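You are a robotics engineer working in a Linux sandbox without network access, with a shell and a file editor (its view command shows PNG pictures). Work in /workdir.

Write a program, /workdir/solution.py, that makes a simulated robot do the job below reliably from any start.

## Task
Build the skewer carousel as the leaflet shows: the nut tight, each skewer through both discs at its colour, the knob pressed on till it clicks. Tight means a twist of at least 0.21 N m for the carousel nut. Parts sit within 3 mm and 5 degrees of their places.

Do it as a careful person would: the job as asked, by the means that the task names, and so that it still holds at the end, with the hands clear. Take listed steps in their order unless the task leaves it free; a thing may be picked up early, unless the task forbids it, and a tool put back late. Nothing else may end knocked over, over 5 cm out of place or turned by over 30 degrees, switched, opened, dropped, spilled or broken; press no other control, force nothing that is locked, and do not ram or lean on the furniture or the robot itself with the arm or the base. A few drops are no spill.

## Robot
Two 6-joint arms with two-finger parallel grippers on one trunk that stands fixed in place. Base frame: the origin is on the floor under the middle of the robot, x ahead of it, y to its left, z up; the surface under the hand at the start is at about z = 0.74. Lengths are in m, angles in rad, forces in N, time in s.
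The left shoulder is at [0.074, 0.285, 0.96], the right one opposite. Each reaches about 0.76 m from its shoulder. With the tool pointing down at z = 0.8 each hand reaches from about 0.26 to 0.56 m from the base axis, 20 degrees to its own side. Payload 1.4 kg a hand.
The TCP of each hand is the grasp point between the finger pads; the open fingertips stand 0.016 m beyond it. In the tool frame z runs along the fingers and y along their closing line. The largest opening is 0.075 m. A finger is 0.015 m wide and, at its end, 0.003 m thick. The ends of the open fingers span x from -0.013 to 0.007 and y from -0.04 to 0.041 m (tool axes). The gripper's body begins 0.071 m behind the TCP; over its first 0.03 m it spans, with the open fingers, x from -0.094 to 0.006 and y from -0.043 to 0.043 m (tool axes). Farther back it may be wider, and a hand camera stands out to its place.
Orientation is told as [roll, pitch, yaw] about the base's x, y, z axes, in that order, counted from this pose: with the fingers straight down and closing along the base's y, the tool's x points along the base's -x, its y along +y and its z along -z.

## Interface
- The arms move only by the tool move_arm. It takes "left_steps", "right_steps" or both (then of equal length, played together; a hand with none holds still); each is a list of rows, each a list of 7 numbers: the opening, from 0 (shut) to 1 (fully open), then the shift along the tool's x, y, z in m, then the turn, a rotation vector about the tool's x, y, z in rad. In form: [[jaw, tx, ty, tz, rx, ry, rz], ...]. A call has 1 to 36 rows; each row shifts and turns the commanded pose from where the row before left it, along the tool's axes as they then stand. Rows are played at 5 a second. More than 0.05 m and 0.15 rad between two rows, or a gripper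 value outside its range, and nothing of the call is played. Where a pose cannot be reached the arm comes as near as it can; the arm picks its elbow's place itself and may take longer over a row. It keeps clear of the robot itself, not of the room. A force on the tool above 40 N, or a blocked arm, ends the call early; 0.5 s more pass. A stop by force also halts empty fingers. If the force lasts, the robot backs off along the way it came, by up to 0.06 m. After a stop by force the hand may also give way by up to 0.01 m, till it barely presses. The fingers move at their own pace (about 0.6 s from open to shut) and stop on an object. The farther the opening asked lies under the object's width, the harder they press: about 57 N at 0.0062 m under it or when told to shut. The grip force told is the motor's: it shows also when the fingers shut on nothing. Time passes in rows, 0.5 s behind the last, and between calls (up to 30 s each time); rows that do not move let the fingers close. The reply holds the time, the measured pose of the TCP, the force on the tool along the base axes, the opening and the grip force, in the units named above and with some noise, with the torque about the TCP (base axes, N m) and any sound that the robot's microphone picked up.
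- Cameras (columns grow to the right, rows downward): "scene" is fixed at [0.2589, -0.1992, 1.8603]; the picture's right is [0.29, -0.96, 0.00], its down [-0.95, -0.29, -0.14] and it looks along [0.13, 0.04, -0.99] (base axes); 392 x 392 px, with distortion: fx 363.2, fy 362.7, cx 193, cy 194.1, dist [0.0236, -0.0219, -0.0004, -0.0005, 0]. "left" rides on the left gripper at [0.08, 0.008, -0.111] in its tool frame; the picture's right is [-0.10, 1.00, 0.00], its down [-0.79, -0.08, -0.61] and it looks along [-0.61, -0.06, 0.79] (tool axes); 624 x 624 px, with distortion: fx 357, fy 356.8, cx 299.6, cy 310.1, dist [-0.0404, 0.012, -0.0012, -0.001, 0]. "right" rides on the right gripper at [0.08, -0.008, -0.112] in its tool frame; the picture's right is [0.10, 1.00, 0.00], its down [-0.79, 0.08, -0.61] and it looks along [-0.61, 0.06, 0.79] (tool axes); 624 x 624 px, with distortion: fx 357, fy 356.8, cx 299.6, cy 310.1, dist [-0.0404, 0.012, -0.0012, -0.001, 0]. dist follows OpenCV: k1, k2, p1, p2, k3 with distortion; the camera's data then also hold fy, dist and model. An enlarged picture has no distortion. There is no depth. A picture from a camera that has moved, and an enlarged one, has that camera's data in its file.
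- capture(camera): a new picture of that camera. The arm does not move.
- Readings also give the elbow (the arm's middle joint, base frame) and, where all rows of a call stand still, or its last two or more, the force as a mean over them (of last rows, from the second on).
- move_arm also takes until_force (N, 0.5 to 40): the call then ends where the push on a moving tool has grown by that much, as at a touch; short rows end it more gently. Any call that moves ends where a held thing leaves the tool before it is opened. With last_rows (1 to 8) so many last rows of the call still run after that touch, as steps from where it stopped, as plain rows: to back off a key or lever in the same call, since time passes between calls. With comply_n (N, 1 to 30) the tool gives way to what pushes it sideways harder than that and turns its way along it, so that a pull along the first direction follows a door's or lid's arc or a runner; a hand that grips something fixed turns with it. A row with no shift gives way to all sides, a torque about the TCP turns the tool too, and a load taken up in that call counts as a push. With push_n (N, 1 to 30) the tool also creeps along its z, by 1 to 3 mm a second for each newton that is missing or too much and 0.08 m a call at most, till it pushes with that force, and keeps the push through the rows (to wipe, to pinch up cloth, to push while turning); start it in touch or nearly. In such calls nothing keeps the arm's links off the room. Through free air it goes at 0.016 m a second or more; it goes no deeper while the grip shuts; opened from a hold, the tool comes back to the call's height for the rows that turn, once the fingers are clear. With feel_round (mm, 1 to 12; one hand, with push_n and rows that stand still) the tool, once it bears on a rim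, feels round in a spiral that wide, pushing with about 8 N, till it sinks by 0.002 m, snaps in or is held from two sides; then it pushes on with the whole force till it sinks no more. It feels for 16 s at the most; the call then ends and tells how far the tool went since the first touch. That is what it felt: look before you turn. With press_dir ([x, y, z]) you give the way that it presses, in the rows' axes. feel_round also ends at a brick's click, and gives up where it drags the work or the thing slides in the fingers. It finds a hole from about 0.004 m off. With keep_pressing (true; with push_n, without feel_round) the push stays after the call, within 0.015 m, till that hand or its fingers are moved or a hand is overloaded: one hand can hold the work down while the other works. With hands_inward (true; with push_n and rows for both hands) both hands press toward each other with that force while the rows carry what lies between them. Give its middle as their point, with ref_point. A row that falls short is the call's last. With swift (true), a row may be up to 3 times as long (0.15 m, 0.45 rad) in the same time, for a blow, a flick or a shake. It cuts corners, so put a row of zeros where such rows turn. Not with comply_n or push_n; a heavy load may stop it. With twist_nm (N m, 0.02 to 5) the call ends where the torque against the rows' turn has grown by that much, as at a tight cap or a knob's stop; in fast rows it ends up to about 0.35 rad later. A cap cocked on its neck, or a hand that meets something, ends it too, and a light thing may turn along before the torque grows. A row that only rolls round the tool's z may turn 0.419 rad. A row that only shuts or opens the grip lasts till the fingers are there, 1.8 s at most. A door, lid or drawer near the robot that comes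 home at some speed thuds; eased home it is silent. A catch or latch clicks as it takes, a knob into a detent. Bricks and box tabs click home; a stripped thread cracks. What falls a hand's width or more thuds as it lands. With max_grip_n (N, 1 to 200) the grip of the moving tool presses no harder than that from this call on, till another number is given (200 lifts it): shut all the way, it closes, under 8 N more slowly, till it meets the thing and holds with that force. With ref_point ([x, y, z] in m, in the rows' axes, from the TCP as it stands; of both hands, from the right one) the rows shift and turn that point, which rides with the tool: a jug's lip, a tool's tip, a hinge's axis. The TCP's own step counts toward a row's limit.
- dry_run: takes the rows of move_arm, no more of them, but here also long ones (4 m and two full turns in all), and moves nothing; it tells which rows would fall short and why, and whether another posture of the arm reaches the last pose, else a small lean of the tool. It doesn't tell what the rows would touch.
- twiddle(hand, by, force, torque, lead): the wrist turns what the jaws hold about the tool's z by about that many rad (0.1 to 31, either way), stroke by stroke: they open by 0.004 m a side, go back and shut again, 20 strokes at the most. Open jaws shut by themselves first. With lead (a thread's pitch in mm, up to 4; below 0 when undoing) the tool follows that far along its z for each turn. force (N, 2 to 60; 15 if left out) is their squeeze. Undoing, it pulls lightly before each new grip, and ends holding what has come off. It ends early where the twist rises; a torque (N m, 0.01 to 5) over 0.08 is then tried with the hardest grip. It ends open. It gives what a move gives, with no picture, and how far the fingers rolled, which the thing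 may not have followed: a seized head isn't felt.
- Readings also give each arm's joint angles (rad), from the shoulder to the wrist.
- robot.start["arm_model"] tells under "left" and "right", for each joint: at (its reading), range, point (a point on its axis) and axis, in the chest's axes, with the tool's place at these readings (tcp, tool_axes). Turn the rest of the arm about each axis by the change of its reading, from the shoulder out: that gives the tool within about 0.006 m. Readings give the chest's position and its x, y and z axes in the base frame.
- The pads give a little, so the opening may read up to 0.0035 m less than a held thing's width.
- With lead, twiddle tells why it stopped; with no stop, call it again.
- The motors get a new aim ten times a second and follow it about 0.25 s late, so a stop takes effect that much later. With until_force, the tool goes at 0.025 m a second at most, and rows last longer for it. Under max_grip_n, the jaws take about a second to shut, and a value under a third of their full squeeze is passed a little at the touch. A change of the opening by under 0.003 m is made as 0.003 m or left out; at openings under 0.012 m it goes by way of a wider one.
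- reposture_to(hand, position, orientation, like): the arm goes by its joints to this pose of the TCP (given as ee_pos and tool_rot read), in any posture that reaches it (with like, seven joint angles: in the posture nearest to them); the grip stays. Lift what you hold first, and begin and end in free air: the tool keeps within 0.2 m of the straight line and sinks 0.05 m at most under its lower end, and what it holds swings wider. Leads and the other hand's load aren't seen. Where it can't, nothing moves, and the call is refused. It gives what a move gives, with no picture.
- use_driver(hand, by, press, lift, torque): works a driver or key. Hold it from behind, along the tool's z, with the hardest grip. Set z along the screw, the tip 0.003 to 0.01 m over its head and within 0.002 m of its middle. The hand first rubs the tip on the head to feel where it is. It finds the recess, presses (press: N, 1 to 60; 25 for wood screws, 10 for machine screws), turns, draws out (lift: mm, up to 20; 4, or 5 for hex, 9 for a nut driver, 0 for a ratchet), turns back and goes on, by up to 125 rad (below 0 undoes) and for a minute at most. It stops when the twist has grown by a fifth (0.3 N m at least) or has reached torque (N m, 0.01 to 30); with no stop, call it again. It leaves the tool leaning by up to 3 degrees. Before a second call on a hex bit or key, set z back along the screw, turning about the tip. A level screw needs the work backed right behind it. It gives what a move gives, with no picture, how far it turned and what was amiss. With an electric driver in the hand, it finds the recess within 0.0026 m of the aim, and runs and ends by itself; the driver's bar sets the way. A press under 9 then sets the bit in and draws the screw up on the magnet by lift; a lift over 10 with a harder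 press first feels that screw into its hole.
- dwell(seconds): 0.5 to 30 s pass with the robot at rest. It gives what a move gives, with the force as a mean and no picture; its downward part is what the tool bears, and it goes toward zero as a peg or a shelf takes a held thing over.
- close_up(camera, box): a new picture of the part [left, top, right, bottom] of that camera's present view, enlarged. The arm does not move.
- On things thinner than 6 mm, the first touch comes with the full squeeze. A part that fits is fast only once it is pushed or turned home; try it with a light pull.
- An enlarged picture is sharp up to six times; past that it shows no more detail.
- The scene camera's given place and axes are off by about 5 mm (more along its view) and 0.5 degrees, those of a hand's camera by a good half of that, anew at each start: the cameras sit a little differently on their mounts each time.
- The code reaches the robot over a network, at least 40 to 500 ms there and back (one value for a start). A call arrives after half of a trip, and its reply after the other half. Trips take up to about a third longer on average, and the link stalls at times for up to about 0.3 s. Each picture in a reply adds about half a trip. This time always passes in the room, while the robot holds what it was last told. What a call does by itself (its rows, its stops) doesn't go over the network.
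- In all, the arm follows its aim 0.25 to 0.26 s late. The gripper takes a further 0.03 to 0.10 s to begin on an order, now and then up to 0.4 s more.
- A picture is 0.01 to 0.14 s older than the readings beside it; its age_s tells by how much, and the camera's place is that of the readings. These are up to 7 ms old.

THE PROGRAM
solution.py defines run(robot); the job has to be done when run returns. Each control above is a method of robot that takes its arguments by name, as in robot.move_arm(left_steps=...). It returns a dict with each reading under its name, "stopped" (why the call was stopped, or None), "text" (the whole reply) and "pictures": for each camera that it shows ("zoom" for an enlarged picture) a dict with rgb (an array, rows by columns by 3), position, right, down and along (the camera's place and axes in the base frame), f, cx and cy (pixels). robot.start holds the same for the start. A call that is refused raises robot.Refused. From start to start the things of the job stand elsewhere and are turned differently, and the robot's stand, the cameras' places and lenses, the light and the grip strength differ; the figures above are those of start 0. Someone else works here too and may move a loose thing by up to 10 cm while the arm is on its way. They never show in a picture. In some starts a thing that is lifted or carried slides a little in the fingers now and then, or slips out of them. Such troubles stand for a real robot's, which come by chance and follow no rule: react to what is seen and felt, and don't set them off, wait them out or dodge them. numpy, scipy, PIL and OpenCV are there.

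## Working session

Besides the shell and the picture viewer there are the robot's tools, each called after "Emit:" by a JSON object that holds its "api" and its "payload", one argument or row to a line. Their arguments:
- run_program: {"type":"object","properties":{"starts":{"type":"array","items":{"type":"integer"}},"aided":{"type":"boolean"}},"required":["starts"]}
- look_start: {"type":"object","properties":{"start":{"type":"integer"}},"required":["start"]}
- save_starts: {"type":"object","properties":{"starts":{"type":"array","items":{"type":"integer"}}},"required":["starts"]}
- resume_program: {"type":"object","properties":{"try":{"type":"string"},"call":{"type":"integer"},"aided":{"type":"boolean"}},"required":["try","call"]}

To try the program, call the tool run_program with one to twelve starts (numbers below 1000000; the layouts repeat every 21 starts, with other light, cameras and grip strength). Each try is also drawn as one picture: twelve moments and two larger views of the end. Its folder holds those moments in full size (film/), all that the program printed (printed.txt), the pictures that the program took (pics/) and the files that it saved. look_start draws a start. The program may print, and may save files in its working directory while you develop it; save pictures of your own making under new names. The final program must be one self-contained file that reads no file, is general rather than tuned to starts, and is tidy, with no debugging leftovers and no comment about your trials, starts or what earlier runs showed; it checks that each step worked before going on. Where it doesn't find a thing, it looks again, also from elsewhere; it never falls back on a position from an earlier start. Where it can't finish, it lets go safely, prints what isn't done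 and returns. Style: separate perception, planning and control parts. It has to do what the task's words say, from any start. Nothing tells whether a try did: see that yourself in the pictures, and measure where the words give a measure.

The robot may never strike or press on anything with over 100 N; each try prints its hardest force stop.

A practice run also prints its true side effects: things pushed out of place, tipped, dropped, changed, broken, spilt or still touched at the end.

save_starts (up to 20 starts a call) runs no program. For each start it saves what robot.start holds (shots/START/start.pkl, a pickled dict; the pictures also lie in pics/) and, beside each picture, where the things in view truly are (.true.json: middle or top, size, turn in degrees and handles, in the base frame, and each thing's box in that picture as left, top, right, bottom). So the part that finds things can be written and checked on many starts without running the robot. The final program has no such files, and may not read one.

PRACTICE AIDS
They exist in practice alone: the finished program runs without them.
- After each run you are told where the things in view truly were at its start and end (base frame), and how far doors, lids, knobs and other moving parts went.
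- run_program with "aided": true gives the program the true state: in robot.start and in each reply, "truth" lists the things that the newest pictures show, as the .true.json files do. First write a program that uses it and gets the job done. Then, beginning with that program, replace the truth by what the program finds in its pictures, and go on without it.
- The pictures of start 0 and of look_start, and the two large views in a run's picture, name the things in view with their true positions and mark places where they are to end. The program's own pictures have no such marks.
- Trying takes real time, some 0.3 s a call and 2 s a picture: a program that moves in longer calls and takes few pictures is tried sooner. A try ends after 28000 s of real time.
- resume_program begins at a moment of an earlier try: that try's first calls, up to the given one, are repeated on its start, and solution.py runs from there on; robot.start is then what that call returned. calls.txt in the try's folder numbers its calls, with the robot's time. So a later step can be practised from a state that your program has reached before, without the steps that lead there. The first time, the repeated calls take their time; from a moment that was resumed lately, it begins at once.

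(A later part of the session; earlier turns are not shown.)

View /workdir/pics/m.png

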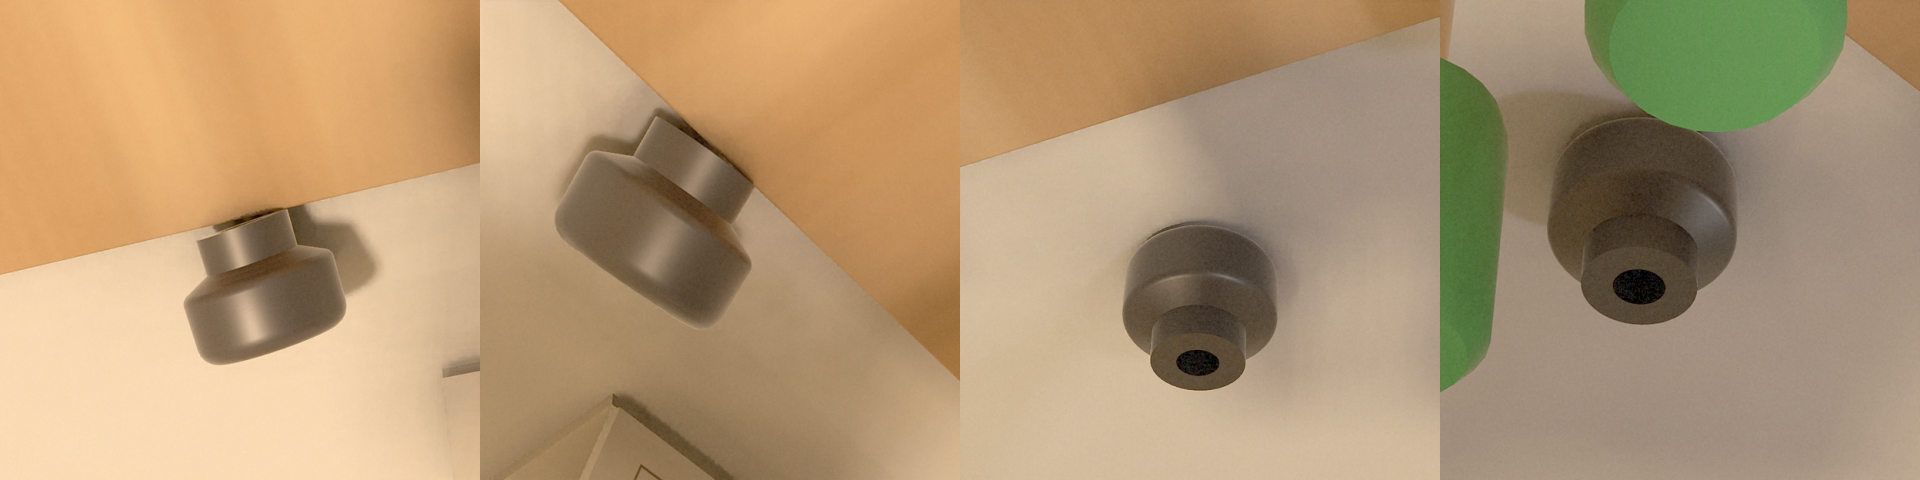

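```bash
cd /workdir; wc -l src/*.py dev/*.py; cat src/a_geometry.py src/b_arm.py src/c_fit.py
```

```text
   127 src/a_geometry.py
    74 src/b_arm.py
   319 src/c_fit.py
   166 src/d_parts.py
   165 src/e_map.py
   144 src/f_search.py
   168 src/g_eyes.py
   236 src/h_plan.py
   140 src/i_hand.py
   128 src/j_scout.py
     6 dev/build.py
    16 dev/col.py
     7 dev/crop.py
    60 dev/dbg.py
     6 dev/dm.py
    13 dev/dry.py
    14 dev/dry2.py
    43 dev/fingers.py
     8 dev/gl.py
    40 dev/kinfit.py
    27 dev/kinfit2.py
    90 dev/lib.py
    63 dev/measure.py
    14 dev/measure2.py
    16 dev/mont.py
    16 dev/ortho.py
    27 dev/quick.py
    12 dev/reach.py
     7 dev/t.py
    13 dev/t_fric.py
    18 dev/t_long.py
    29 dev/t_search.py
    14 dev/viz.py
    30 dev/x1.py
    72 dev/x2.py
    29 dev/x3.py
    17 dev/x4.py
    22 dev/x5.py
  2396 total
import copy
import itertools
import math

import cv2
import numpy as np
from scipy.sparse.csgraph import dijkstra
from scipy.spatial import ConvexHull
from scipy.spatial.transform import Rotation

# ======================================================================================
# Geometry: poses are 4 x 4 matrices, lengths are metres, angles are radians
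# ======================================================================================

MM = 0.001
DEG = math.pi / 180
UP = np.array([0.0, 0.0, 1.0])
FINGERS_DOWN = np.diag([-1.0, 1.0, -1.0])
norm = np.linalg.norm


def unit(v):
    v = np.asarray(v, float)
    return v / np.maximum(norm(v, axis=-1, keepdims=True), 1e-12)


def turn(vector):
    """Rotation matrix of a rotation vector."""
    return cv2.Rodrigues(np.asarray(vector, float))[0]


def turn_vector(R):
    return Rotation.from_matrix(R).as_rotvec()


def rot_x(a):
    return turn([a, 0, 0])


def rot_y(a):
    return turn([0, a, 0])


def rot_z(a):
    return turn([0, 0, a])


def turn_onto(a, b):
    """The smallest rotation that takes direction a to direction b."""
    axis = np.cross(a, b)
    return turn(unit(axis) * math.atan2(norm(axis), np.dot(a, b)))


def pose(R=np.eye(3), p=(0, 0, 0)):
    T = np.eye(4)
    T[:3, :3], T[:3, 3] = R, p
    return T


def shift(x=0.0, y=0.0, z=0.0):
    return pose(p=(x, y, z))


def inverse(T):
    return pose(T[:3, :3].T, -T[:3, :3].T @ T[:3, 3])


def apply(T, points):
    return np.asarray(points, float) @ T[:3, :3].T + T[:3, 3]


def twist(d):
    """Pose of a small motion (shift, rotation vector)."""
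    return pose(turn(d[3:]), d[:3])


def difference(A, B):
    """Shift and rotation vector that lead from pose A to pose B, in A's axes."""
    D = inverse(A) @ B
    return np.r_[D[:3, 3], turn_vector(D[:3, :3])]


def blend(A, B, share):
    return A @ twist(difference(A, B) * share)


def carry(T):
    """Matrix that tells a small motion of a frame in the axes of a pose T that rides on it."""
    A = np.kron(np.eye(2), T[:3, :3].T)
    A[:3, 3:] = T[:3, :3].T @ np.cross(np.eye(3), T[:3, 3]).T
    return A


def gap(A, B):
    """Distance between the origins of two poses."""
    return norm(A[..., :3, 3] - B[..., :3, 3], axis=-1)


def ring(radius, z, count):
    a = np.arange(count) * 2 * math.pi / count
    return np.stack([radius * np.cos(a), radius * np.sin(a), z + 0 * a], 1)


def wrap(a, period=2 * math.pi):
    return (a + period / 2) % period - period / 2


def heading(v):
    return math.atan2(v[1], v[0])


def tilt_of(T):
    return math.acos(np.clip(T[2, 2], -1, 1))


def yaw_of(T):
    """Turn about the vertical that is left once the pose's z axis is set upright."""
    return heading((turn_onto(T[:3, 2], UP) @ T[:3, :3])[:, 0])


def upright(p, yaw=0.0):
    return pose(rot_z(yaw), p)


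def tool_pose(p, yaw=0.0, lean=0.0):
    """Tool with a level closing line; the fingers lean from straight down toward the heading yaw."""
    return pose(rot_z(yaw) @ rot_y(-lean) @ FINGERS_DOWN, p)


# ======================================================================================
# The arm's kinematics
# ======================================================================================

def about(axis, angles):
    """Rotation matrices about a base axis (0, 1 or 2), one for each angle."""
    R = np.zeros(np.shape(angles) + (3, 3))
    i, j = (axis + 1) % 3, (axis + 2) % 3
    R[..., axis, axis] = 1
    R[..., i, i] = R[..., j, j] = np.cos(angles)
    R[..., j, i], R[..., i, j] = np.sin(angles), -np.sin(angles)
    return R


class Linkage:
    """Closed-form kinematics. Joints: swing, shoulder, elbow, wrist pitch, wrist swing, roll."""

    def __init__(self, start, side):
        model = start['arm_model'][side]
        point = np.array(model['point']) + start['chest position']
        upper, fore, hinge = point[3] - point[1], point[4] - point[3], unit(model['axis'][5])
        wrist = point[5] + hinge * np.dot(point[4] - point[5], hinge)
        self.base = np.r_[point[0, :2], point[1, 2]]
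        self.shoulder, self.upper, self.fore = norm(point[1] - self.base), norm(upper), norm(fore)
        self.crank = model['at'][3] - math.acos(np.dot(unit(upper), unit(fore)))
        self.neck = norm(wrist - point[4])
        self.reach = np.array(model['tool_axes']) @ (np.add(model['tcp'], start['chest position']) - wrist)
        ranges = np.array(model['range'])
        self.limits = np.array([(-2.0, 2.0), ranges[1], (self.crank + 0.2, ranges[3, 1]), ranges[4],
                                (-1.3, 1.3), ranges[6]])

    def joints(self, T):
        """Joint angles for one or many tool poses; NaN beyond the arm's length."""
        R = T[..., :3, :3]
        wrist = T[..., :3, 3] - R @ self.reach - self.base
        swing = np.arctan2(wrist[..., 1], wrist[..., 0])
        local = about(2, -swing) @ R @ FINGERS_DOWN
        pitch = np.arctan2(local[..., 0, 2], local[..., 2, 2])
        out = np.hypot(wrist[..., 0], wrist[..., 1]) + self.neck * np.sin(pitch) - self.shoulder
        up = wrist[..., 2] + self.neck * np.cos(pitch)
        a, b, d = self.upper, self.fore, np.hypot(out, up)
        with np.errstate(invalid='ignore'):
            shoulder = np.arctan2(out, up) - np.arccos((a * a + d * d - b * b) / (2 * a * d))
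            elbow = np.arccos((d * d - a * a - b * b) / (2 * a * b)) + self.crank
        return np.stack([swing, shoulder, elbow, pitch + math.pi - shoulder - elbow,
                         -np.arcsin(np.clip(local[..., 1, 2], -1, 1)),
                         np.arctan2(local[..., 1, 0], local[..., 1, 1])], -1)

    def frames(self, q):
        """Tool pose, and a point on each joint's axis with that axis, for one or many sets of angles."""
        q = np.asarray(q, float)
        plane = about(2, q[..., 0])
        shoulder = self.base + self.shoulder * plane[..., 0]
        elbow = shoulder + self.upper * (plane @ about(1, q[..., 1]))[..., 2]
        knuckle = elbow + self.fore * (plane @ about(1, q[..., 1] + q[..., 2] - self.crank))[..., 2]
        pitched = plane @ about(1, q[..., 1:4].sum(-1) - math.pi)
        wrist = knuckle - self.neck * pitched[..., 2]
        swung = pitched @ about(0, q[..., 4])
        T = np.zeros(q.shape[:-1] + (4, 4))
        T[..., :3, :3] = swung @ about(2, q[..., 5]) @ FINGERS_DOWN
        T[..., :3, 3], T[..., 3, 3] = wrist + T[..., :3, :3] @ self.reach, 1
        points = np.stack([self.base + 0 * wrist, shoulder, elbow, knuckle, wrist, wrist], -2)
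        axes = np.stack([plane[..., 2]] + 3 * [plane[..., 1]] + [pitched[..., 0], swung[..., 2]], -2)
        return T, points, axes

    def tool(self, q):
        return self.frames(q)[0]

    def margin(self, q):
        """How far the angles stay from the joints' ends; negative where they cannot be taken."""
        room = np.minimum(q - self.limits[:, 0], self.limits[:, 1] - q).min(-1)
        return np.nan_to_num(room, nan=-1.0)


# ======================================================================================
# Perception: outlines of shapes, and fitting them to pictures
# ======================================================================================

class Shape:
    """A body of revolution about z, with further edges.

    profile: (radius, height, flags) rows from the bottom up; 'e' marks a circular edge, 'c' a circle that
    shows only as part of the contour, 's' a wall (up to the next row) whose silhouette shows.
    lines: straight edges. spots: level circles (x, y, z, radius). bar: a square bar, as (half width,
    height) rows.
    """

    def __init__(self, profile, lines=(), spots=(), bar=()):
        rows = [(r * MM, z * MM, flags) for r, z, flags in profile]
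        pairs = list(zip(rows, rows[1:]))
        self.circles = [(0, 0, z, r) for r, z, flags in rows if 'e' in flags]
        self.circles += [tuple(np.array(s) * MM) for s in spots]
        self.walls = [(a[0], a[1], b[0], b[1]) for a, b in pairs if 's' in a[2]]
        self.skin = np.array([(a[0], a[1], b[0], b[1]) for a, b in pairs])
        self.bends = [(a, b, c) for a, b, c in zip(rows, rows[1:], rows[2:]) if 'c' in b[2]]
        self.lines = [np.array(l, float) * MM for l in lines]
        self.bar = [(w * MM, z * MM) for w, z in bar]
        self.radius = max(r for r, _, _ in rows)
        self.height = max(z for _, z, _ in rows)

    def plain(self):
        """This shape without the edges that depend on how it is turned about its axis."""
        bare = copy.copy(self)
        bare.circles, bare.lines, bare.bar = [c for c in self.circles if c[0] == c[1] == 0], [], []
        return bare

    def marks(self):
        """Only the edges that show how this shape is turned about its axis."""
        marks = copy.copy(self)
        marks.circles, marks.walls, marks.bends = [c for c in self.circles if c[0] or c[1]], [], []
        return marks

    def topped(self, other, height, spots=False):
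        """This shape with another one set on its axis at that height."""
        both, h = copy.copy(self), height
        both.circles = self.circles + [(x, y, z + h, r) for x, y, z, r in other.circles if spots or x == y == 0]
        both.walls = self.walls + [(r0, z0 + h, r1, z1 + h) for r0, z0, r1, z1 in other.walls]
        both.skin = np.vstack([self.skin, other.skin + [0, h, 0, h]])
        both.bends = self.bends + [[(r, z + h, f) for r, z, f in bend] for bend in other.bends]
        both.height = max(self.height, other.height + h)
        return both

    def segments(self, eye):
        """Straight edges and silhouettes as seen from eye."""
        found = list(self.lines)
        rho, towards = math.hypot(eye[0], eye[1]), heading(eye)
        for r0, z0, r1, z1 in self.walls:
            r_at_eye = r0 + (r1 - r0) * (eye[2] - z0) / (z1 - z0)
            if abs(r_at_eye) < rho:
                for side in (-1, 1):
                    a = towards + side * math.acos(r_at_eye / rho)
                    c, s = math.cos(a), math.sin(a)
                    found.append(np.array([[r0 * c, r0 * s, z0], [r1 * c, r1 * s, z1]]))
        for (w0, z0), (w1, z1) in zip(self.bar, self.bar[1:]):
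            w_at_eye = w0 + (w1 - w0) * (eye[2] - z0) / (z1 - z0)
            for sx, sy in ((1, 1), (-1, 1), (-1, -1), (1, -1)):
                if max(sx * eye[0], sy * eye[1]) > w_at_eye:
                    found.append(np.array([[sx * w0, sy * w0, z0], [sx * w1, sy * w1, z1]]))
                nx, ny = (sx + sy) / 2, (sy - sx) / 2
                if nx * eye[0] + ny * eye[1] > w_at_eye:
                    found.append(np.array([[sx * w1, sy * w1, z1], [sy * w1, -sx * w1, z1]]))
        return found

    def outline(self, eye, spacing):
        """Points on all edges, and their tangents."""
        points, tangents = [np.zeros((0, 3))], [np.zeros((0, 3))]
        for x, y, z, r in self.circles:
            a = np.linspace(0, 2 * math.pi, max(10, int(2 * math.pi * r / spacing)), endpoint=False)
            points.append(np.stack([x + r * np.cos(a), y + r * np.sin(a), z + 0 * a], 1))
            tangents.append(np.stack([-np.sin(a), np.cos(a), 0 * a], 1))
        for (r0, z0, _), (r, z, _), (r1, z1, _) in self.bends:
            a = np.linspace(0, 2 * math.pi, max(10, int(2 * math.pi * r / spacing)), endpoint=False)
            out, above = eye[0] * np.cos(a) + eye[1] * np.sin(a) - r, eye[2] - z
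            a = a[((z - z0) * out > (r - r0) * above) != ((z1 - z) * out > (r1 - r) * above)]
            points.append(np.stack([r * np.cos(a), r * np.sin(a), z + 0 * a], 1))
            tangents.append(np.stack([-np.sin(a), np.cos(a), 0 * a], 1))
        for a, b in self.segments(eye):
            n = max(2, int(norm(b - a) / spacing))
            points.append(a + (b - a) * ((np.arange(n) + 0.75) / (n + 0.5))[:, None])
            tangents.append(np.tile(unit(b - a), (n, 1)))
        return np.concatenate(points), np.concatenate(tangents)

    def hides(self, points, eye):
        """Which of the points the body hides from eye."""
        ray = eye - points
        length = norm(ray, axis=1)[:, None]
        ray = ray / length
        x, y, z = (points[:, i:i + 1] for i in range(3))
        dx, dy, dz = (ray[:, i:i + 1] for i in range(3))
        r0, z0, r1, z1 = self.skin.T
        level = np.abs(z1 - z0) < 1e-7
        slope = (r1 - r0) / np.where(level, 1, z1 - z0)
        r = r0 + slope * (z - z0)
        a, b = dx * dx + dy * dy - (slope * dz) ** 2, x * dx + y * dy - r * slope * dz
        c = x * x + y * y - r * r
        with np.errstate(invalid='ignore', divide='ignore'):
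            t = (z0 - z) / dz
            reach = np.hypot(x + t * dx, y + t * dy)
            hit = level & (t > MM) & (t < length) & ((reach - r0) * (reach - r1) < 0)
            for sign in (-1, 1):
                t = (-b + sign * np.sqrt(b * b - a * c)) / a
                hit |= ~level & (t > MM) & (t < length) & ((z + t * dz - z0) * (z + t * dz - z1) < 0)
        return hit.any(1)


class Block:
    """A convex body given by its corners."""

    def __init__(self, corners):
        self.corners = np.array(corners, float)
        self.planes = np.unique(ConvexHull(self.corners).equations.round(7), axis=0)

    def distance(self, points):
        return (points @ self.planes[:, :3].T + self.planes[:, 3]).max(-1)

    def hides(self, points, eye):
        start = points @ self.planes[:, :3].T + self.planes[:, 3]
        rate = (eye - points) @ self.planes[:, :3].T
        t = -start / np.where(np.abs(rate) < 1e-12, 1e-12, rate)
        enter = np.where(rate < 0, t, 0).max(1)
        leave = np.where(rate < 0, 1, t).min(1)
        return enter < leave


class Picture:
    """An undistorted picture with its pinhole camera, and the camera's pose as the robot reads it."""

    def __init__(self, data):
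        self.rgb = data['rgb']
        self.f, self.centre = float(data['f']), np.array([data['cx'], data['cy']], float)
        u, _, v = np.linalg.svd(np.array([data['right'], data['down'], data['along']], float).T)
        self.camera = pose(u @ v, data['position'])
        self.size = np.array(self.rgb.shape[1::-1])
        self.matrix = np.array([[self.f, 0, self.centre[0]], [0, self.f, self.centre[1]], [0, 0, 1]])
        self.clear = np.ones(self.rgb.shape[:2], np.uint8)
        self._tones = {}

    def tones(self, blur):
        """The picture on a logarithmic scale, so that edges in shade count as edges in light do."""
        if blur not in self._tones:
            smooth = cv2.GaussianBlur(self.rgb.astype(np.float32), (0, 0), blur)
            self._tones[blur] = np.log(smooth + 16)
        return self._tones[blur]

    def project(self, X):
        X = np.asarray(X, float)
        return X[..., :2] / np.maximum(X[..., 2:], 1e-6) * self.f + self.centre

    def ray(self, pixel):
        xy = (np.asarray(pixel, float) - self.centre) / self.f
        return unit(np.concatenate([xy, np.ones_like(xy[..., :1])], -1))

    def inside(self, pixels, margin=0):
        return ((pixels >= margin) & (pixels <= self.size - 1 - margin)).all(-1)

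    def tones_at(self, X):
        pixels = np.float32(self.project(X)).reshape(1, -1, 2)
        return cv2.remap(self.tones(2.0), pixels, None, cv2.INTER_LINEAR, borderMode=cv2.BORDER_REPLICATE)[0]


def hidden(X, screens):
    """Which camera-frame points lie behind one of the screens, given as (body, pose in the camera)."""
    covered = np.zeros(len(X), bool)
    for body, T in screens:
        back = inverse(T)
        covered |= body.hides(apply(back, X), back[:3, 3])
    return covered


class Outline:
    """The visible edge points of a shape at pose T (camera frame) in a picture."""

    def __init__(self, picture, shape, T, screens=(), pitch=7.0):
        eye = inverse(T)[:3, 3]
        distance = norm(eye - [0, 0, shape.height / 2])
        P, D = shape.outline(eye, pitch * distance / picture.f)
        X = apply(T, P)
        keep = (X[:, 2] > 0.02) & picture.inside(picture.project(X), 4)
        keep[keep] = ~(shape.hides(P[keep], eye) | hidden(X[keep], screens))
        self.points, X, D = P[keep], X[keep], D[keep] @ T[:3, :3].T
        self.pixels = picture.project(X)
        slant = X[:, :2] / X[:, 2:]
        along = D[:, :2] - slant * D[:, 2:]
        self.weight = np.clip(norm(along, axis=1), 0.15, 1.0)
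        self.tangent = unit(along)
        self.normal = self.tangent[:, ::-1] * [-1, 1]
        rate = np.c_[self.normal, -(self.normal * slant).sum(1)] * (picture.f / X[:, 2:]) @ T[:3, :3]
        self.jacobian = np.c_[rate, np.cross(self.points, rate)]

    def responses(self, picture, reach):
        """Offsets along the normals, and how clearly the picture has an edge at each of them."""
        stride = max(1.0, reach / 16)
        steps = np.arange(-int(reach / stride) - 2, int(reach / stride) + 3) * stride
        tones = picture.tones(round(max(1.0, 0.8 * stride), 1))
        lanes = []
        for lane in (-2.5, 0.0, 2.5):
            at = (self.pixels + lane * self.tangent)[:, None] + steps[:, None] * self.normal[:, None]
            lanes.append(cv2.remap(tones, at.astype(np.float32), None, cv2.INTER_LINEAR,
                                   borderMode=cv2.BORDER_REPLICATE))
        mean = sum(lanes) / 3
        across = norm(mean[:, 2:] - mean[:, :-2], axis=2) / (2 * stride)
        along = norm(lanes[2] - lanes[0], axis=2)[:, 1:-1] / 5
        low, mid, high = across[:, :-2], across[:, 1:-1], across[:, 2:]
        peak = (mid >= low) & (mid > high)
        offsets = steps[2:-2] + stride * np.where(peak, (high - low) / (2 * (2 * mid - low - high) + 1e-9), 0)
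        grain = 2.5 * np.median(along) + 0.004 / stride
        clarity = peak * mid ** 2 / (mid ** 2 + grain ** 2 + (3 * along[:, 1:-1]) ** 2)
        return offsets, clarity ** 2


class Fit:
    """A fitted pose (camera frame), the share of the outline that lies on edges, and its covariance."""

    def __init__(self, T, score, covariance=None):
        self.T, self.score, self.covariance = T, score, covariance


def spread(shift_sigma, tilt_sigma, yaw_sigma=None):
    """Information matrix of a guess with these uncertainties, in the shape's own axes."""
    shifts = np.broadcast_to(shift_sigma, 3)
    return np.diag(np.r_[shifts, tilt_sigma, tilt_sigma, yaw_sigma or tilt_sigma] ** -2.0)


def fit_shape(pictures, shape, T, information, screens=(), reaches=(12, 6, 3), guess=None):
    """Moves the pose until the shape's outline lies on the edges of pictures taken from one place."""
    guess = T if guess is None else guess
    score, normal = 0.0, information
    for reach in reaches:
        outlines = [(p, Outline(p, shape, T, screens)) for p in pictures]
        outlines = [(o, *o.responses(p, reach)) for p, o in outlines if len(o.points)]
        if sum(len(o.points) for o, _, _ in outlines) < 12:
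            return Fit(T, 0.0)
        J = np.concatenate([o.jacobian for o, _, _ in outlines])
        weight = np.concatenate([o.weight for o, _, _ in outlines])
        offsets, clarity = (np.concatenate([o[i] for o in outlines]) for i in (1, 2))
        away, d = difference(guess, T), np.zeros(6)
        for sigma in np.geomspace(max(0.55 * reach, 1.2), max(0.2 * reach, 0.9), 6):
            miss = offsets - (J @ d)[:, None]
            match = clarity * np.exp(-0.5 * (miss / sigma) ** 2)
            w = weight / (match.sum(1) + 0.15) / (2 * sigma) ** 2
            normal = J.T @ (J * (w * match.sum(1))[:, None]) + information
            d = d + np.linalg.solve(normal, J.T @ (w * (match * miss).sum(1)) - information @ (away + d))
        miss = offsets - (J @ d)[:, None]
        score = float(np.average((clarity * np.exp(-0.5 * (miss / 1.5) ** 2)).max(1), weights=weight))
        T = T @ twist(d)
    return Fit(T, score, np.linalg.inv(normal))


class EdgeMap:
    """A small copy of a picture that tells, for each of several directions, where such edges run."""

    DIRECTIONS = 12

    def __init__(self, picture, scale, reach):
        self.scale, self.reach = scale, int(reach / scale) + 1
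        small, clear = self.shrink(picture.tones(1.0)), self.shrink(picture.clear) > 0.99
        gx, gy = (cv2.Scharr(small, -1, *d) / 32 for d in ((1, 0), (0, 1)))
        xx, yy, xy = (gx * gx).sum(2), (gy * gy).sum(2), (gx * gy).sum(2)
        energy = xx + yy
        clarity = clear * energy / (energy + 6 * np.median(energy[clear]) + 0.015 ** 2)
        slope = 0.5 * np.arctan2(2 * xy, xx - yy)
        self.layers = []
        for k in range(self.DIRECTIONS):
            match = (clarity * np.cos(slope - k * math.pi / self.DIRECTIONS) ** 12).astype(np.float32)
            match = cv2.GaussianBlur(cv2.dilate(match, np.ones((2, 2))), (0, 0), 0.8)
            self.layers.append(self.pad(match - 0.5 * cv2.blur(match, (15, 15))))

    def shrink(self, image):
        return cv2.resize(np.float32(image), None, fx=1 / self.scale, fy=1 / self.scale, interpolation=cv2.INTER_AREA)

    def pad(self, layer):
        return np.pad(layer, (self.reach, self.reach + 2))

    def means(self, layers, pixels, weights=None):
        """Mean of what the layers hold at the pixels, for every shift of them within reach."""
        n, weights = 2 * self.reach + 1, np.ones(len(pixels)) if weights is None else weights
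        total = np.zeros((n, n), np.float32)
        for layer, (u, v), w in zip(layers, (pixels / self.scale + 0.5).astype(int), weights):
            total += np.float32(w) * layer[v:v + n, u:u + n]
        return total / max(np.sum(weights), 1e-6)

    def scores(self, outline):
        angles = np.arctan2(outline.normal[:, 1], outline.normal[:, 0])
        directions = np.rint(angles / math.pi * self.DIRECTIONS).astype(int) % self.DIRECTIONS
        return self.means([self.layers[k] for k in directions], outline.pixels, outline.weight)

    def peaks(self, scores, count):
        """The best scores, each with its shift in the picture."""
        for _ in range(count):
            v, u = np.unravel_index(scores.argmax(), scores.shape)
            yield float(scores[v, u]), (np.array([u, v]) - self.reach) * self.scale
            scores[max(0, v - 4):v + 5, max(0, u - 4):u + 5] = -1


def search_shape(pictures, shape, guesses, slack, information, screens=(), tries=4):
    """Fits of the shape, best first, near the guessed poses; slack is how far aside it may lie."""
    picture = pictures[0]
    middle = np.array([0, 0, shape.height / 2])
    pixels_per_metre = picture.f / norm(apply(guesses[0], middle))
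    scale = float(np.clip(pixels_per_metre * shape.radius / 22, 1.5, 4.0))
    edges, starts = EdgeMap(picture, scale, slack * pixels_per_metre), []
    for T in guesses:
        outline = Outline(picture, shape, T, screens, pitch=3.5 * scale)
        if len(outline.points) >= 10:
            at = picture.project(apply(T, middle))
            starts += [(score, pose(turn_onto(picture.ray(at), picture.ray(at + step))) @ T)
                       for score, step in edges.peaks(edges.scores(outline), 2)]
    starts.sort(key=lambda s: -s[0])
    reaches = (4 * scale, 2.5 * scale, 1.5 * scale + 1, 3)
    fits = [fit_shape(pictures, shape, T, information, screens, reaches) for _, T in starts[:tries]]
    return sorted(fits, key=lambda f: -f.score) or [Fit(guesses[0], 0.0)]
```

```bash
cd /workdir; cat src/d_parts.py src/e_map.py
```

```text
# ======================================================================================
# The things of the job (millimetres; origin under the middle, square holes along x and y)
# ======================================================================================

TABLE = 0.74
BOARD = TABLE + 8 * MM
HOLE_CIRCLE = 56 * MM
QUARTER = math.pi / 2


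class Part:
    """rings: (inner radius, outer radius, bottom, top) of what it is made of. band: radius, bottom and top
    of the wall that the fingers take. seat: its height on the foot. detail: bottom and top of a slender
    stretch that is worth a picture of its own. turns: the poses in which it looks and fits the same.
    shown: as much of its shape as can be counted on to show where it stands."""

    def __init__(self, name, material, shape, rings, band, seat=0.0, detail=(), reversible=False):
        self.name, self.material, self.shape, self.seat = name, material, shape, seat * MM
        self.shown = shape
        self.rings, self.band = np.array(rings) * MM, np.array(band) * MM
        self.square, self.flat = bool(shape.lines or shape.bar), shape.radius > 0.05
        self.middle = np.array([0, 0, shape.height / 2])
        self.points = np.vstack([ring(r, z, 4 + int(400 * r)) for _, r, low, high in self.rings
                                 for z in np.linspace(low, high, 2 + int((high - low) / 0.015))])
        _, radius, bottom, top = max(self.rings, key=lambda row: row[1])
        self.core = UP * (bottom + top) / 2
        self.flesh = np.vstack([ring(0.6 * radius, bottom + share * (top - bottom), 8) for share in (0.25, 0.75)])
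        self.detail = np.array([p for z in detail for p in ring(12 * MM, z * MM, 4)])
        flips = [np.eye(4)] + [pose(rot_x(math.pi), 2 * self.middle)] * reversible
        self.turns = np.array([pose(rot_z(a * DEG)) @ flip for flip in flips
                               for a in range(0, 360, 90 if self.square else 15)])

    def distance(self, points):
        """Distance of points, given in the part's frame, from its surface."""
        rho, z = np.hypot(points[..., 0], points[..., 1]), points[..., 2]
        return np.min([corner_distance(np.maximum(rho - outer, inner - rho if inner else -1),
                                       np.maximum(z - top, bottom - z))
                       for inner, outer, bottom, top in self.rings], 0)


def box(xs, ys, zs):
    return Block(list(itertools.product(xs, ys, zs)))


def slab(length, width, height):
    return box((-length / 2, length / 2), (-width / 2, width / 2), (0, height))


def corner_distance(a, b):
    return np.hypot(np.maximum(a, 0), np.maximum(b, 0)) + np.minimum(np.maximum(a, b), 0)


def square(z, half=7.0):
    corners = [(half, half, z), (-half, half, z), (-half, -half, z), (half, -half, z)]
    return [(corners[i], corners[i - 1]) for i in range(4)]


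def eight_holes(z, radius):
    return [(x, y, z, radius) for x, y, _ in ring(HOLE_CIRCLE / MM, 0, 8)]


def sleeve(name, material, radius, height, seat):
    shape = Shape([(0, 0, ''), (radius, 0, 'es'), (radius, height, 'e'), (0, height, '')],
                  square(height) + square(0))
    return Part(name, material, shape, [(0, radius, 0, height)], (radius, 0, height), seat, reversible=True)


def disc(name, material, spots, seat):
    shape = Shape([(0, 0, ''), (70, 0, 'e'), (70, 4, 'e'), (16, 4, 'es'), (16, 20, 'e'), (0, 20, '')],
                  square(20), spots)
    return Part(name, material, shape, [(0, 70, 0, 4), (0, 16, 0, 20)], (16, 4, 20), seat)


def skewer(colour):
    head = [(2, 99.6, ''), (6.6, 99.6, 'e'), (7.5, 100.5, 'cs'), (7.5, 120.2, 'c'), (5.7, 122, 'e'), (0, 122, '')]
    part = Part(colour + ' skewer', colour, Shape([(0, 0, ''), (0.9, 0, 'es'), (2, 5.7, 's')] + head),
                [(0, 2, 0, 100), (0, 7.5, 100, 122)], (7.5, 100, 122), 32.4, detail=(-8, 16))
    part.shown = Shape([(0, 0, ''), (2, 0, ''), (2, 75, 's')] + head)
    return part


FOOT = Part('foot', 'black',
            Shape([(0, 0, ''), (94, 0, 'e'), (94, 8, 'e'), (90, 12, 'c'), (6.4, 12, ''), (6.4, 153.2, ''),
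                   (3.8, 160, 's'), (3.8, 188.3, ''), (2.9, 189.8, 'e'), (0, 189.8, '')],
                  bar=[(6.75, 12), (6.75, 153.2), (4.1, 159.9)]),
            [(0, 94, 0, 12), (0, 8.5, 0, 158), (0, 4, 0, 190)], (6.75, 8, 153), detail=(135, 192))
PAN = Part('drip pan', 'steel',
           Shape([(0, 0, ''), (71, 0, 'es'), (79.5, 14, ''), (83, 14, 'e'), (83, 16, 'e'), (77.8, 16, 'e'),
                  (69, 3, 'e'), (16, 3, 'es'), (16, 20, 'e'), (0, 20, '')], square(20)),
           [(0, 72, 0, 3), (70, 83, 0, 16), (0, 16, 0, 20)], (16, 3, 20), 12)
SHORT_SPACER = sleeve('short spacer', 'black', 15, 16, 32)
SILVER_DISC = disc('silver disc', 'steel', eight_holes(4, 4.25), 48)
LONG_SPACER = sleeve('long spacer', 'steel', 14, 60, 68)
BLACK_DISC = disc('black disc', 'black', eight_holes(4.4, 3.0) + eight_holes(4.4, 11.6), 128)
COLLAR = sleeve('brass collar', 'brass', 18, 14, 148)
NUT = Part('nut', 'brass',
           Shape([(0, 0, ''), (9, 0, 'es'), (9, 3, ''), (14, 4.6, 'c'), (14.8, 5.3, 'cs'), (14.8, 14, 'c'),
                  (14, 15, 'e'), (0, 15, '')], spots=[(0, 0, 15, 4.27), (0, 0, 0, 4.27)]),
           [(0, 9, 0, 4), (0, 15, 4, 15)], (15, 2, 15), 162)
KNOB = Part('knob', 'black',
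            Shape([(0, 0, ''), (9, 0, 'es'), (9, 8, 'es'), (14, 10.3, 'cs'), (15, 11.6, 'cs'), (15, 21.2, 'cs'),
                   (13.6, 23.2, 'cs'), (11, 24, 'c'), (0, 24, '')], spots=[(0, 0, 0, 4.1)]),
            [(0, 9, 0, 10), (0, 15, 10, 24)], (15, 9, 23), 177)
SKEWERS = RED_SKEWER, GREEN_SKEWER = skewer('red'), skewer('green')
STACK = [PAN, SHORT_SPACER, SILVER_DISC, LONG_SPACER, BLACK_DISC, COLLAR]
LOOK_ALIKES = [(SHORT_SPACER, KNOB), (COLLAR, NUT)]
STUD_TOP = FOOT.shape.height
RACK_WIDTH, RACK_HEIGHT, RACK_END = 44 * MM, 42 * MM, 32 * MM


# ======================================================================================
# The hand's own shape (millimetres, tool frame)
# ======================================================================================

FULL_OPENING = 0.075
PAD = np.array([2.0, 0.0, 11.0]) * MM
FINGER_SECTIONS = np.array([(16, -7, 2.3), (-11.5, -25.2, 7.1), (-40, -44, 19), (-62, -58, 24)])
FINGER_EDGE = 6.5
GRIPPER_BODY = box((-0.096, 0.008), (-0.045, 0.045), (-0.058, -0.101))
WRIST_AND_CAMERA = [box((-0.08, -0.008), (-0.036, 0.036), (-0.1, -0.2)),
                    box((-0.01, 0.106), (-0.026, 0.026), (-0.103, -0.14))]


def finger_shape(opening):
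    """The edges of the fingers that the hand's camera sees."""
    g, x, lines = opening / 2 / MM, FINGER_EDGE, []
    for s in (1, -1):
        outer = [(x, s * (g + t), z) for z, _, t in FINGER_SECTIONS[:3]]
        inner = [(x, s * g, 16)] + [(back, s * g, z) for z, back, _ in FINGER_SECTIONS[:3:2]]
        lines += [(inner[0], outer[0]), *zip(outer, outer[1:]), *zip(inner, inner[1:])]
    shape = Shape([(0, 0, ''), (0.01, 0, '')], lines)
    shape.radius = 0.02
    return shape


def hand_blocks(opening):
    """The fingers and the gripper's body as solids."""
    g = opening / 2 / MM
    fingers = [[(x, s * y, z + 0.5) for z, back, t in FINGER_SECTIONS for x in (FINGER_EDGE + 0.5, back - 1)
                for y in (g - 0.2, g + t + 0.5)] for s in (1, -1)]
    return [Block(np.array(corners) * MM) for corners in fingers] + [GRIPPER_BODY]


def arm_solids(linkage, q, opening):
    """Hand and forearm as (solid, pose)."""
    T, joints, _ = linkage.frames(q)
    corners = np.array(list(itertools.product((-0.035, 0.035), repeat=3)))
    links = [Block(np.vstack([a + corners, b + corners]) - T[:3, 3]) for a, b in zip(joints[2:4], joints[3:5])]
    return [(block, T) for block in hand_blocks(opening) + WRIST_AND_CAMERA] + [(link, pose(p=T[:3, 3])) for link in links]


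def hand_balls(opening):
    """Centres and radii of balls that fill the hand; those of the fingertips come first."""
    g, balls = opening / 2 / MM, []
    for z in (14.9, 10, 5, 0, -6, -13, -21, -30, -40, -52, -62):
        back, t = (np.interp(-z, -FINGER_SECTIONS[:, 0], FINGER_SECTIONS[:, i]) for i in (1, 2))
        r = min(t / 2, 7)
        for x in np.linspace(FINGER_EDGE - r, back + r, 2 + int((FINGER_EDGE - back) / (4 + 1.2 * r))):
            balls += [(x, s * y, z, r) for s in (1, -1) for y in {g + r, g + t - r}]
    balls += [(x, y, z, 8) for x in np.linspace(-87, -1, 7) for y in np.linspace(-36, 36, 6) for z in (-78, -96)]
    balls += [(-44, 0, z, 33) for z in (-115, -140)] + [(x, 0, -123, 12) for x in range(0, 80, 14)]
    balls += [(88, y, -121, 18) for y in (-8, 8)]
    balls = np.array(balls) * MM
    return balls[:, :3], balls[:, 3]


# ======================================================================================
# Perception: the map of things, and the errors of the arms, estimated together
# ======================================================================================

def read_pose(reply, side):
    return pose(Rotation.from_euler('xyz', reply[side + '_tool_rot']).as_matrix() @ FINGERS_DOWN,
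                reply[side + '_ee_pos'])


class Calibration:
    """What the readings of one arm miss: offset, sag and play of each joint, and the camera's seat."""

    SIGMAS = np.repeat([1.5 * DEG, 0.04, 0.12 * DEG, 3 * MM, 0.5 * DEG], [6, 6, 6, 3, 3])
    HAND_MIDDLE = (-0.04, 0, -0.1)

    def __init__(self, start, side):
        self.linkage = Linkage(start, side)
        self.view = Picture(start['pictures'][side])
        self.mount = inverse(read_pose(start, side)) @ self.view.camera
        self.errors = np.zeros(24)

    @property
    def lens(self):
        """The camera's pose in the tool frame."""
        return self.mount @ twist(self.errors[18:])

    def terms(self, q, sense):
        T, points, axes = self.linkage.frames(q)
        lever = (axes * np.cross(apply(T, self.HAND_MIDDLE) - points, -UP)).sum(1)
        return np.hstack([np.eye(6), np.diag(lever), np.diag(sense)])

    def correction(self, q, sense):
        """What to add to the joints' readings; sense tells which way each joint last moved."""
        return self.terms(q, sense) @ self.errors[:18]

    def camera(self, q, sense):
        """The camera's pose, and how each error moves it (in its own axes)."""
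        terms = self.terms(q, sense)
        T, points, axes = self.linkage.frames(q + terms @ self.errors[:18])
        C = T @ self.lens
        rates = np.c_[np.cross(axes, C[:3, 3] - points) @ C[:3, :3], axes @ C[:3, :3]].T
        return C, np.c_[rates @ terms, np.eye(6)]


class Thing:
    """A part at a pose. level: the height it is known to stand upright on. riders: parts set on it."""

    def __init__(self, part, T=np.eye(4), level=None):
        self.part, self.shape, self.T, self.level = part, part.shown, T, level
        self.sightings, self.riders = [], []
        self.memory = T, spread(0.1, 1.0)

    def bodies(self):
        return [(self.part, self.T)] + [(part, self.T @ T) for part, T in self.riders]

    def priors(self):
        if self.level is None:
            return [self.memory]
        standing = upright([*self.T[:2, 3], self.level], yaw_of(self.T))
        return [self.memory, (standing, spread([1e3, 1e3, 0.3 * MM], 0.15 * DEG, 1e3))]


class Sighting:
    """A thing's fitted pose in a picture of a hand's camera."""

    def __init__(self, picture, fit, shape):
        self.side, self.q, self.sense, self.T = picture.side, picture.q, picture.sense, fit.T
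        ray = np.r_[inverse(fit.T)[:3, 3], 0, 0, 0]
        size = max(shape.radius, shape.height / 2)
        self.covariance = fit.covariance + np.outer(ray, ray) * (0.08 * MM / size) ** 2


class Map:
    """Least squares over the errors of both arms (24 each) and the pose of each thing.

    fixtures: the boards and the rack, as (solid, pose). floor: the height under which something may be
    that has not been found yet.
    """

    COLUMNS = {'left': slice(0, 24), 'right': slice(24, 48)}
    JOINT_NOISE = 0.08 * DEG

    def __init__(self, start):
        self.calibrations = {side: Calibration(start, side) for side in self.COLUMNS}
        self.things, self.fixtures, self.floor = [], [], TABLE
        self.known = np.diag(np.tile(Calibration.SIGMAS, 2) ** -2.0)
        self.known_pull = np.zeros(48)

    @property
    def errors(self):
        return np.concatenate([c.errors for c in self.calibrations.values()])

    def bodies(self, skip=None, fixtures=True):
        return self.fixtures * fixtures + [body for thing in self.things if thing is not skip for body in thing.bodies()]

    def distance(self, points, fixtures=True):
        """Distance of points from the nearest thing or fixture."""
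        distances = [body.distance(apply(inverse(T), points)) for body, T in self.bodies(None, fixtures)]
        return np.min(distances + [np.ones(np.shape(points)[:-1])], 0)

    def compare(self, thing, sighting):
        """Miss of the sighting, its rates of change, and the share of it that the arm's model can't tell."""
        camera, rates = self.calibrations[sighting.side].camera(sighting.q, sighting.sense)
        expected = inverse(camera) @ thing.T
        rates = carry(expected) @ rates
        J = np.c_[np.zeros((6, 48)), np.eye(6)]
        J[:, self.COLUMNS[sighting.side]] = -rates
        noise = rates[:, :6] @ rates[:, :6].T * self.JOINT_NOISE ** 2
        return difference(sighting.T, expected), J, noise + np.linalg.inv(spread(0.3 * MM, 0.1 * DEG))

    def equations(self, thing):
        """The thing's normal equations for the arms' errors alone, and how its pose follows from them."""
        H, g = np.zeros((54, 54)), np.zeros(54)
        for anchor, information in thing.priors():
            H[48:, 48:] += information
            g[48:] += information @ difference(anchor, thing.T)
        for sighting in thing.sightings:
            miss, J, noise = self.compare(thing, sighting)
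            W = np.linalg.inv(noise + sighting.covariance)
            W /= 1 + miss @ W @ miss / 30
            H += J.T @ W @ J
            g += J.T @ W @ miss
        follow = np.linalg.solve(H[48:, 48:], np.c_[H[48:, :48], g[48:]])
        reduced = np.c_[H[:48, :48], g[:48]] - H[:48, 48:] @ follow
        return reduced[:, :48], reduced[:, 48], follow

    def solve(self, rounds=3):
        things = [t for t in self.things if t.sightings]
        for _ in range(rounds):
            blocks = [self.equations(t) for t in things]
            H = self.known + sum(b[0] for b in blocks)
            step = -np.linalg.solve(H, self.known @ self.errors - self.known_pull + sum(b[1] for b in blocks))
            for side, columns in self.COLUMNS.items():
                self.calibrations[side].errors += step[columns]
            for thing, (_, _, follow) in zip(things, blocks):
                thing.T = thing.T @ twist(-follow @ np.r_[step, 1])

    def learn_seat(self, side, fit):
        """Takes in where the camera saw its own fingers."""
        lens = self.calibrations[side].lens
        J = np.zeros((6, 48))
        J[:, self.COLUMNS[side]][:, 18:] = -carry(inverse(lens))
        W = np.linalg.inv(fit.covariance + np.linalg.inv(spread(0.4 * MM, 1.0 * DEG)))
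        self.known += J.T @ W @ J
        self.known_pull += J.T @ W @ (J @ self.errors - difference(fit.T, inverse(lens)))

    def loosen(self, thing, T=None, shift_sigma=0.1, turn_sigma=1.0):
        """The thing may have moved: its sightings stay only as what they tell about the arms."""
        H, g, _ = self.equations(thing)
        self.known += H
        self.known_pull += H @ self.errors - g
        thing.T = thing.T if T is None else T
        thing.sightings, thing.memory = [], (thing.T, spread(shift_sigma, turn_sigma))

    def remove(self, thing):
        self.loosen(thing)
        self.things.remove(thing)

    def as_seen(self, thing):
        """The thing's pose with the arm's momentary error put on it, for a move from where it was last seen."""
        sighting = thing.sightings[-1]
        miss, _, noise = self.compare(thing, sighting)
        return thing.T @ twist(-noise @ np.linalg.solve(noise + sighting.covariance, miss))
```

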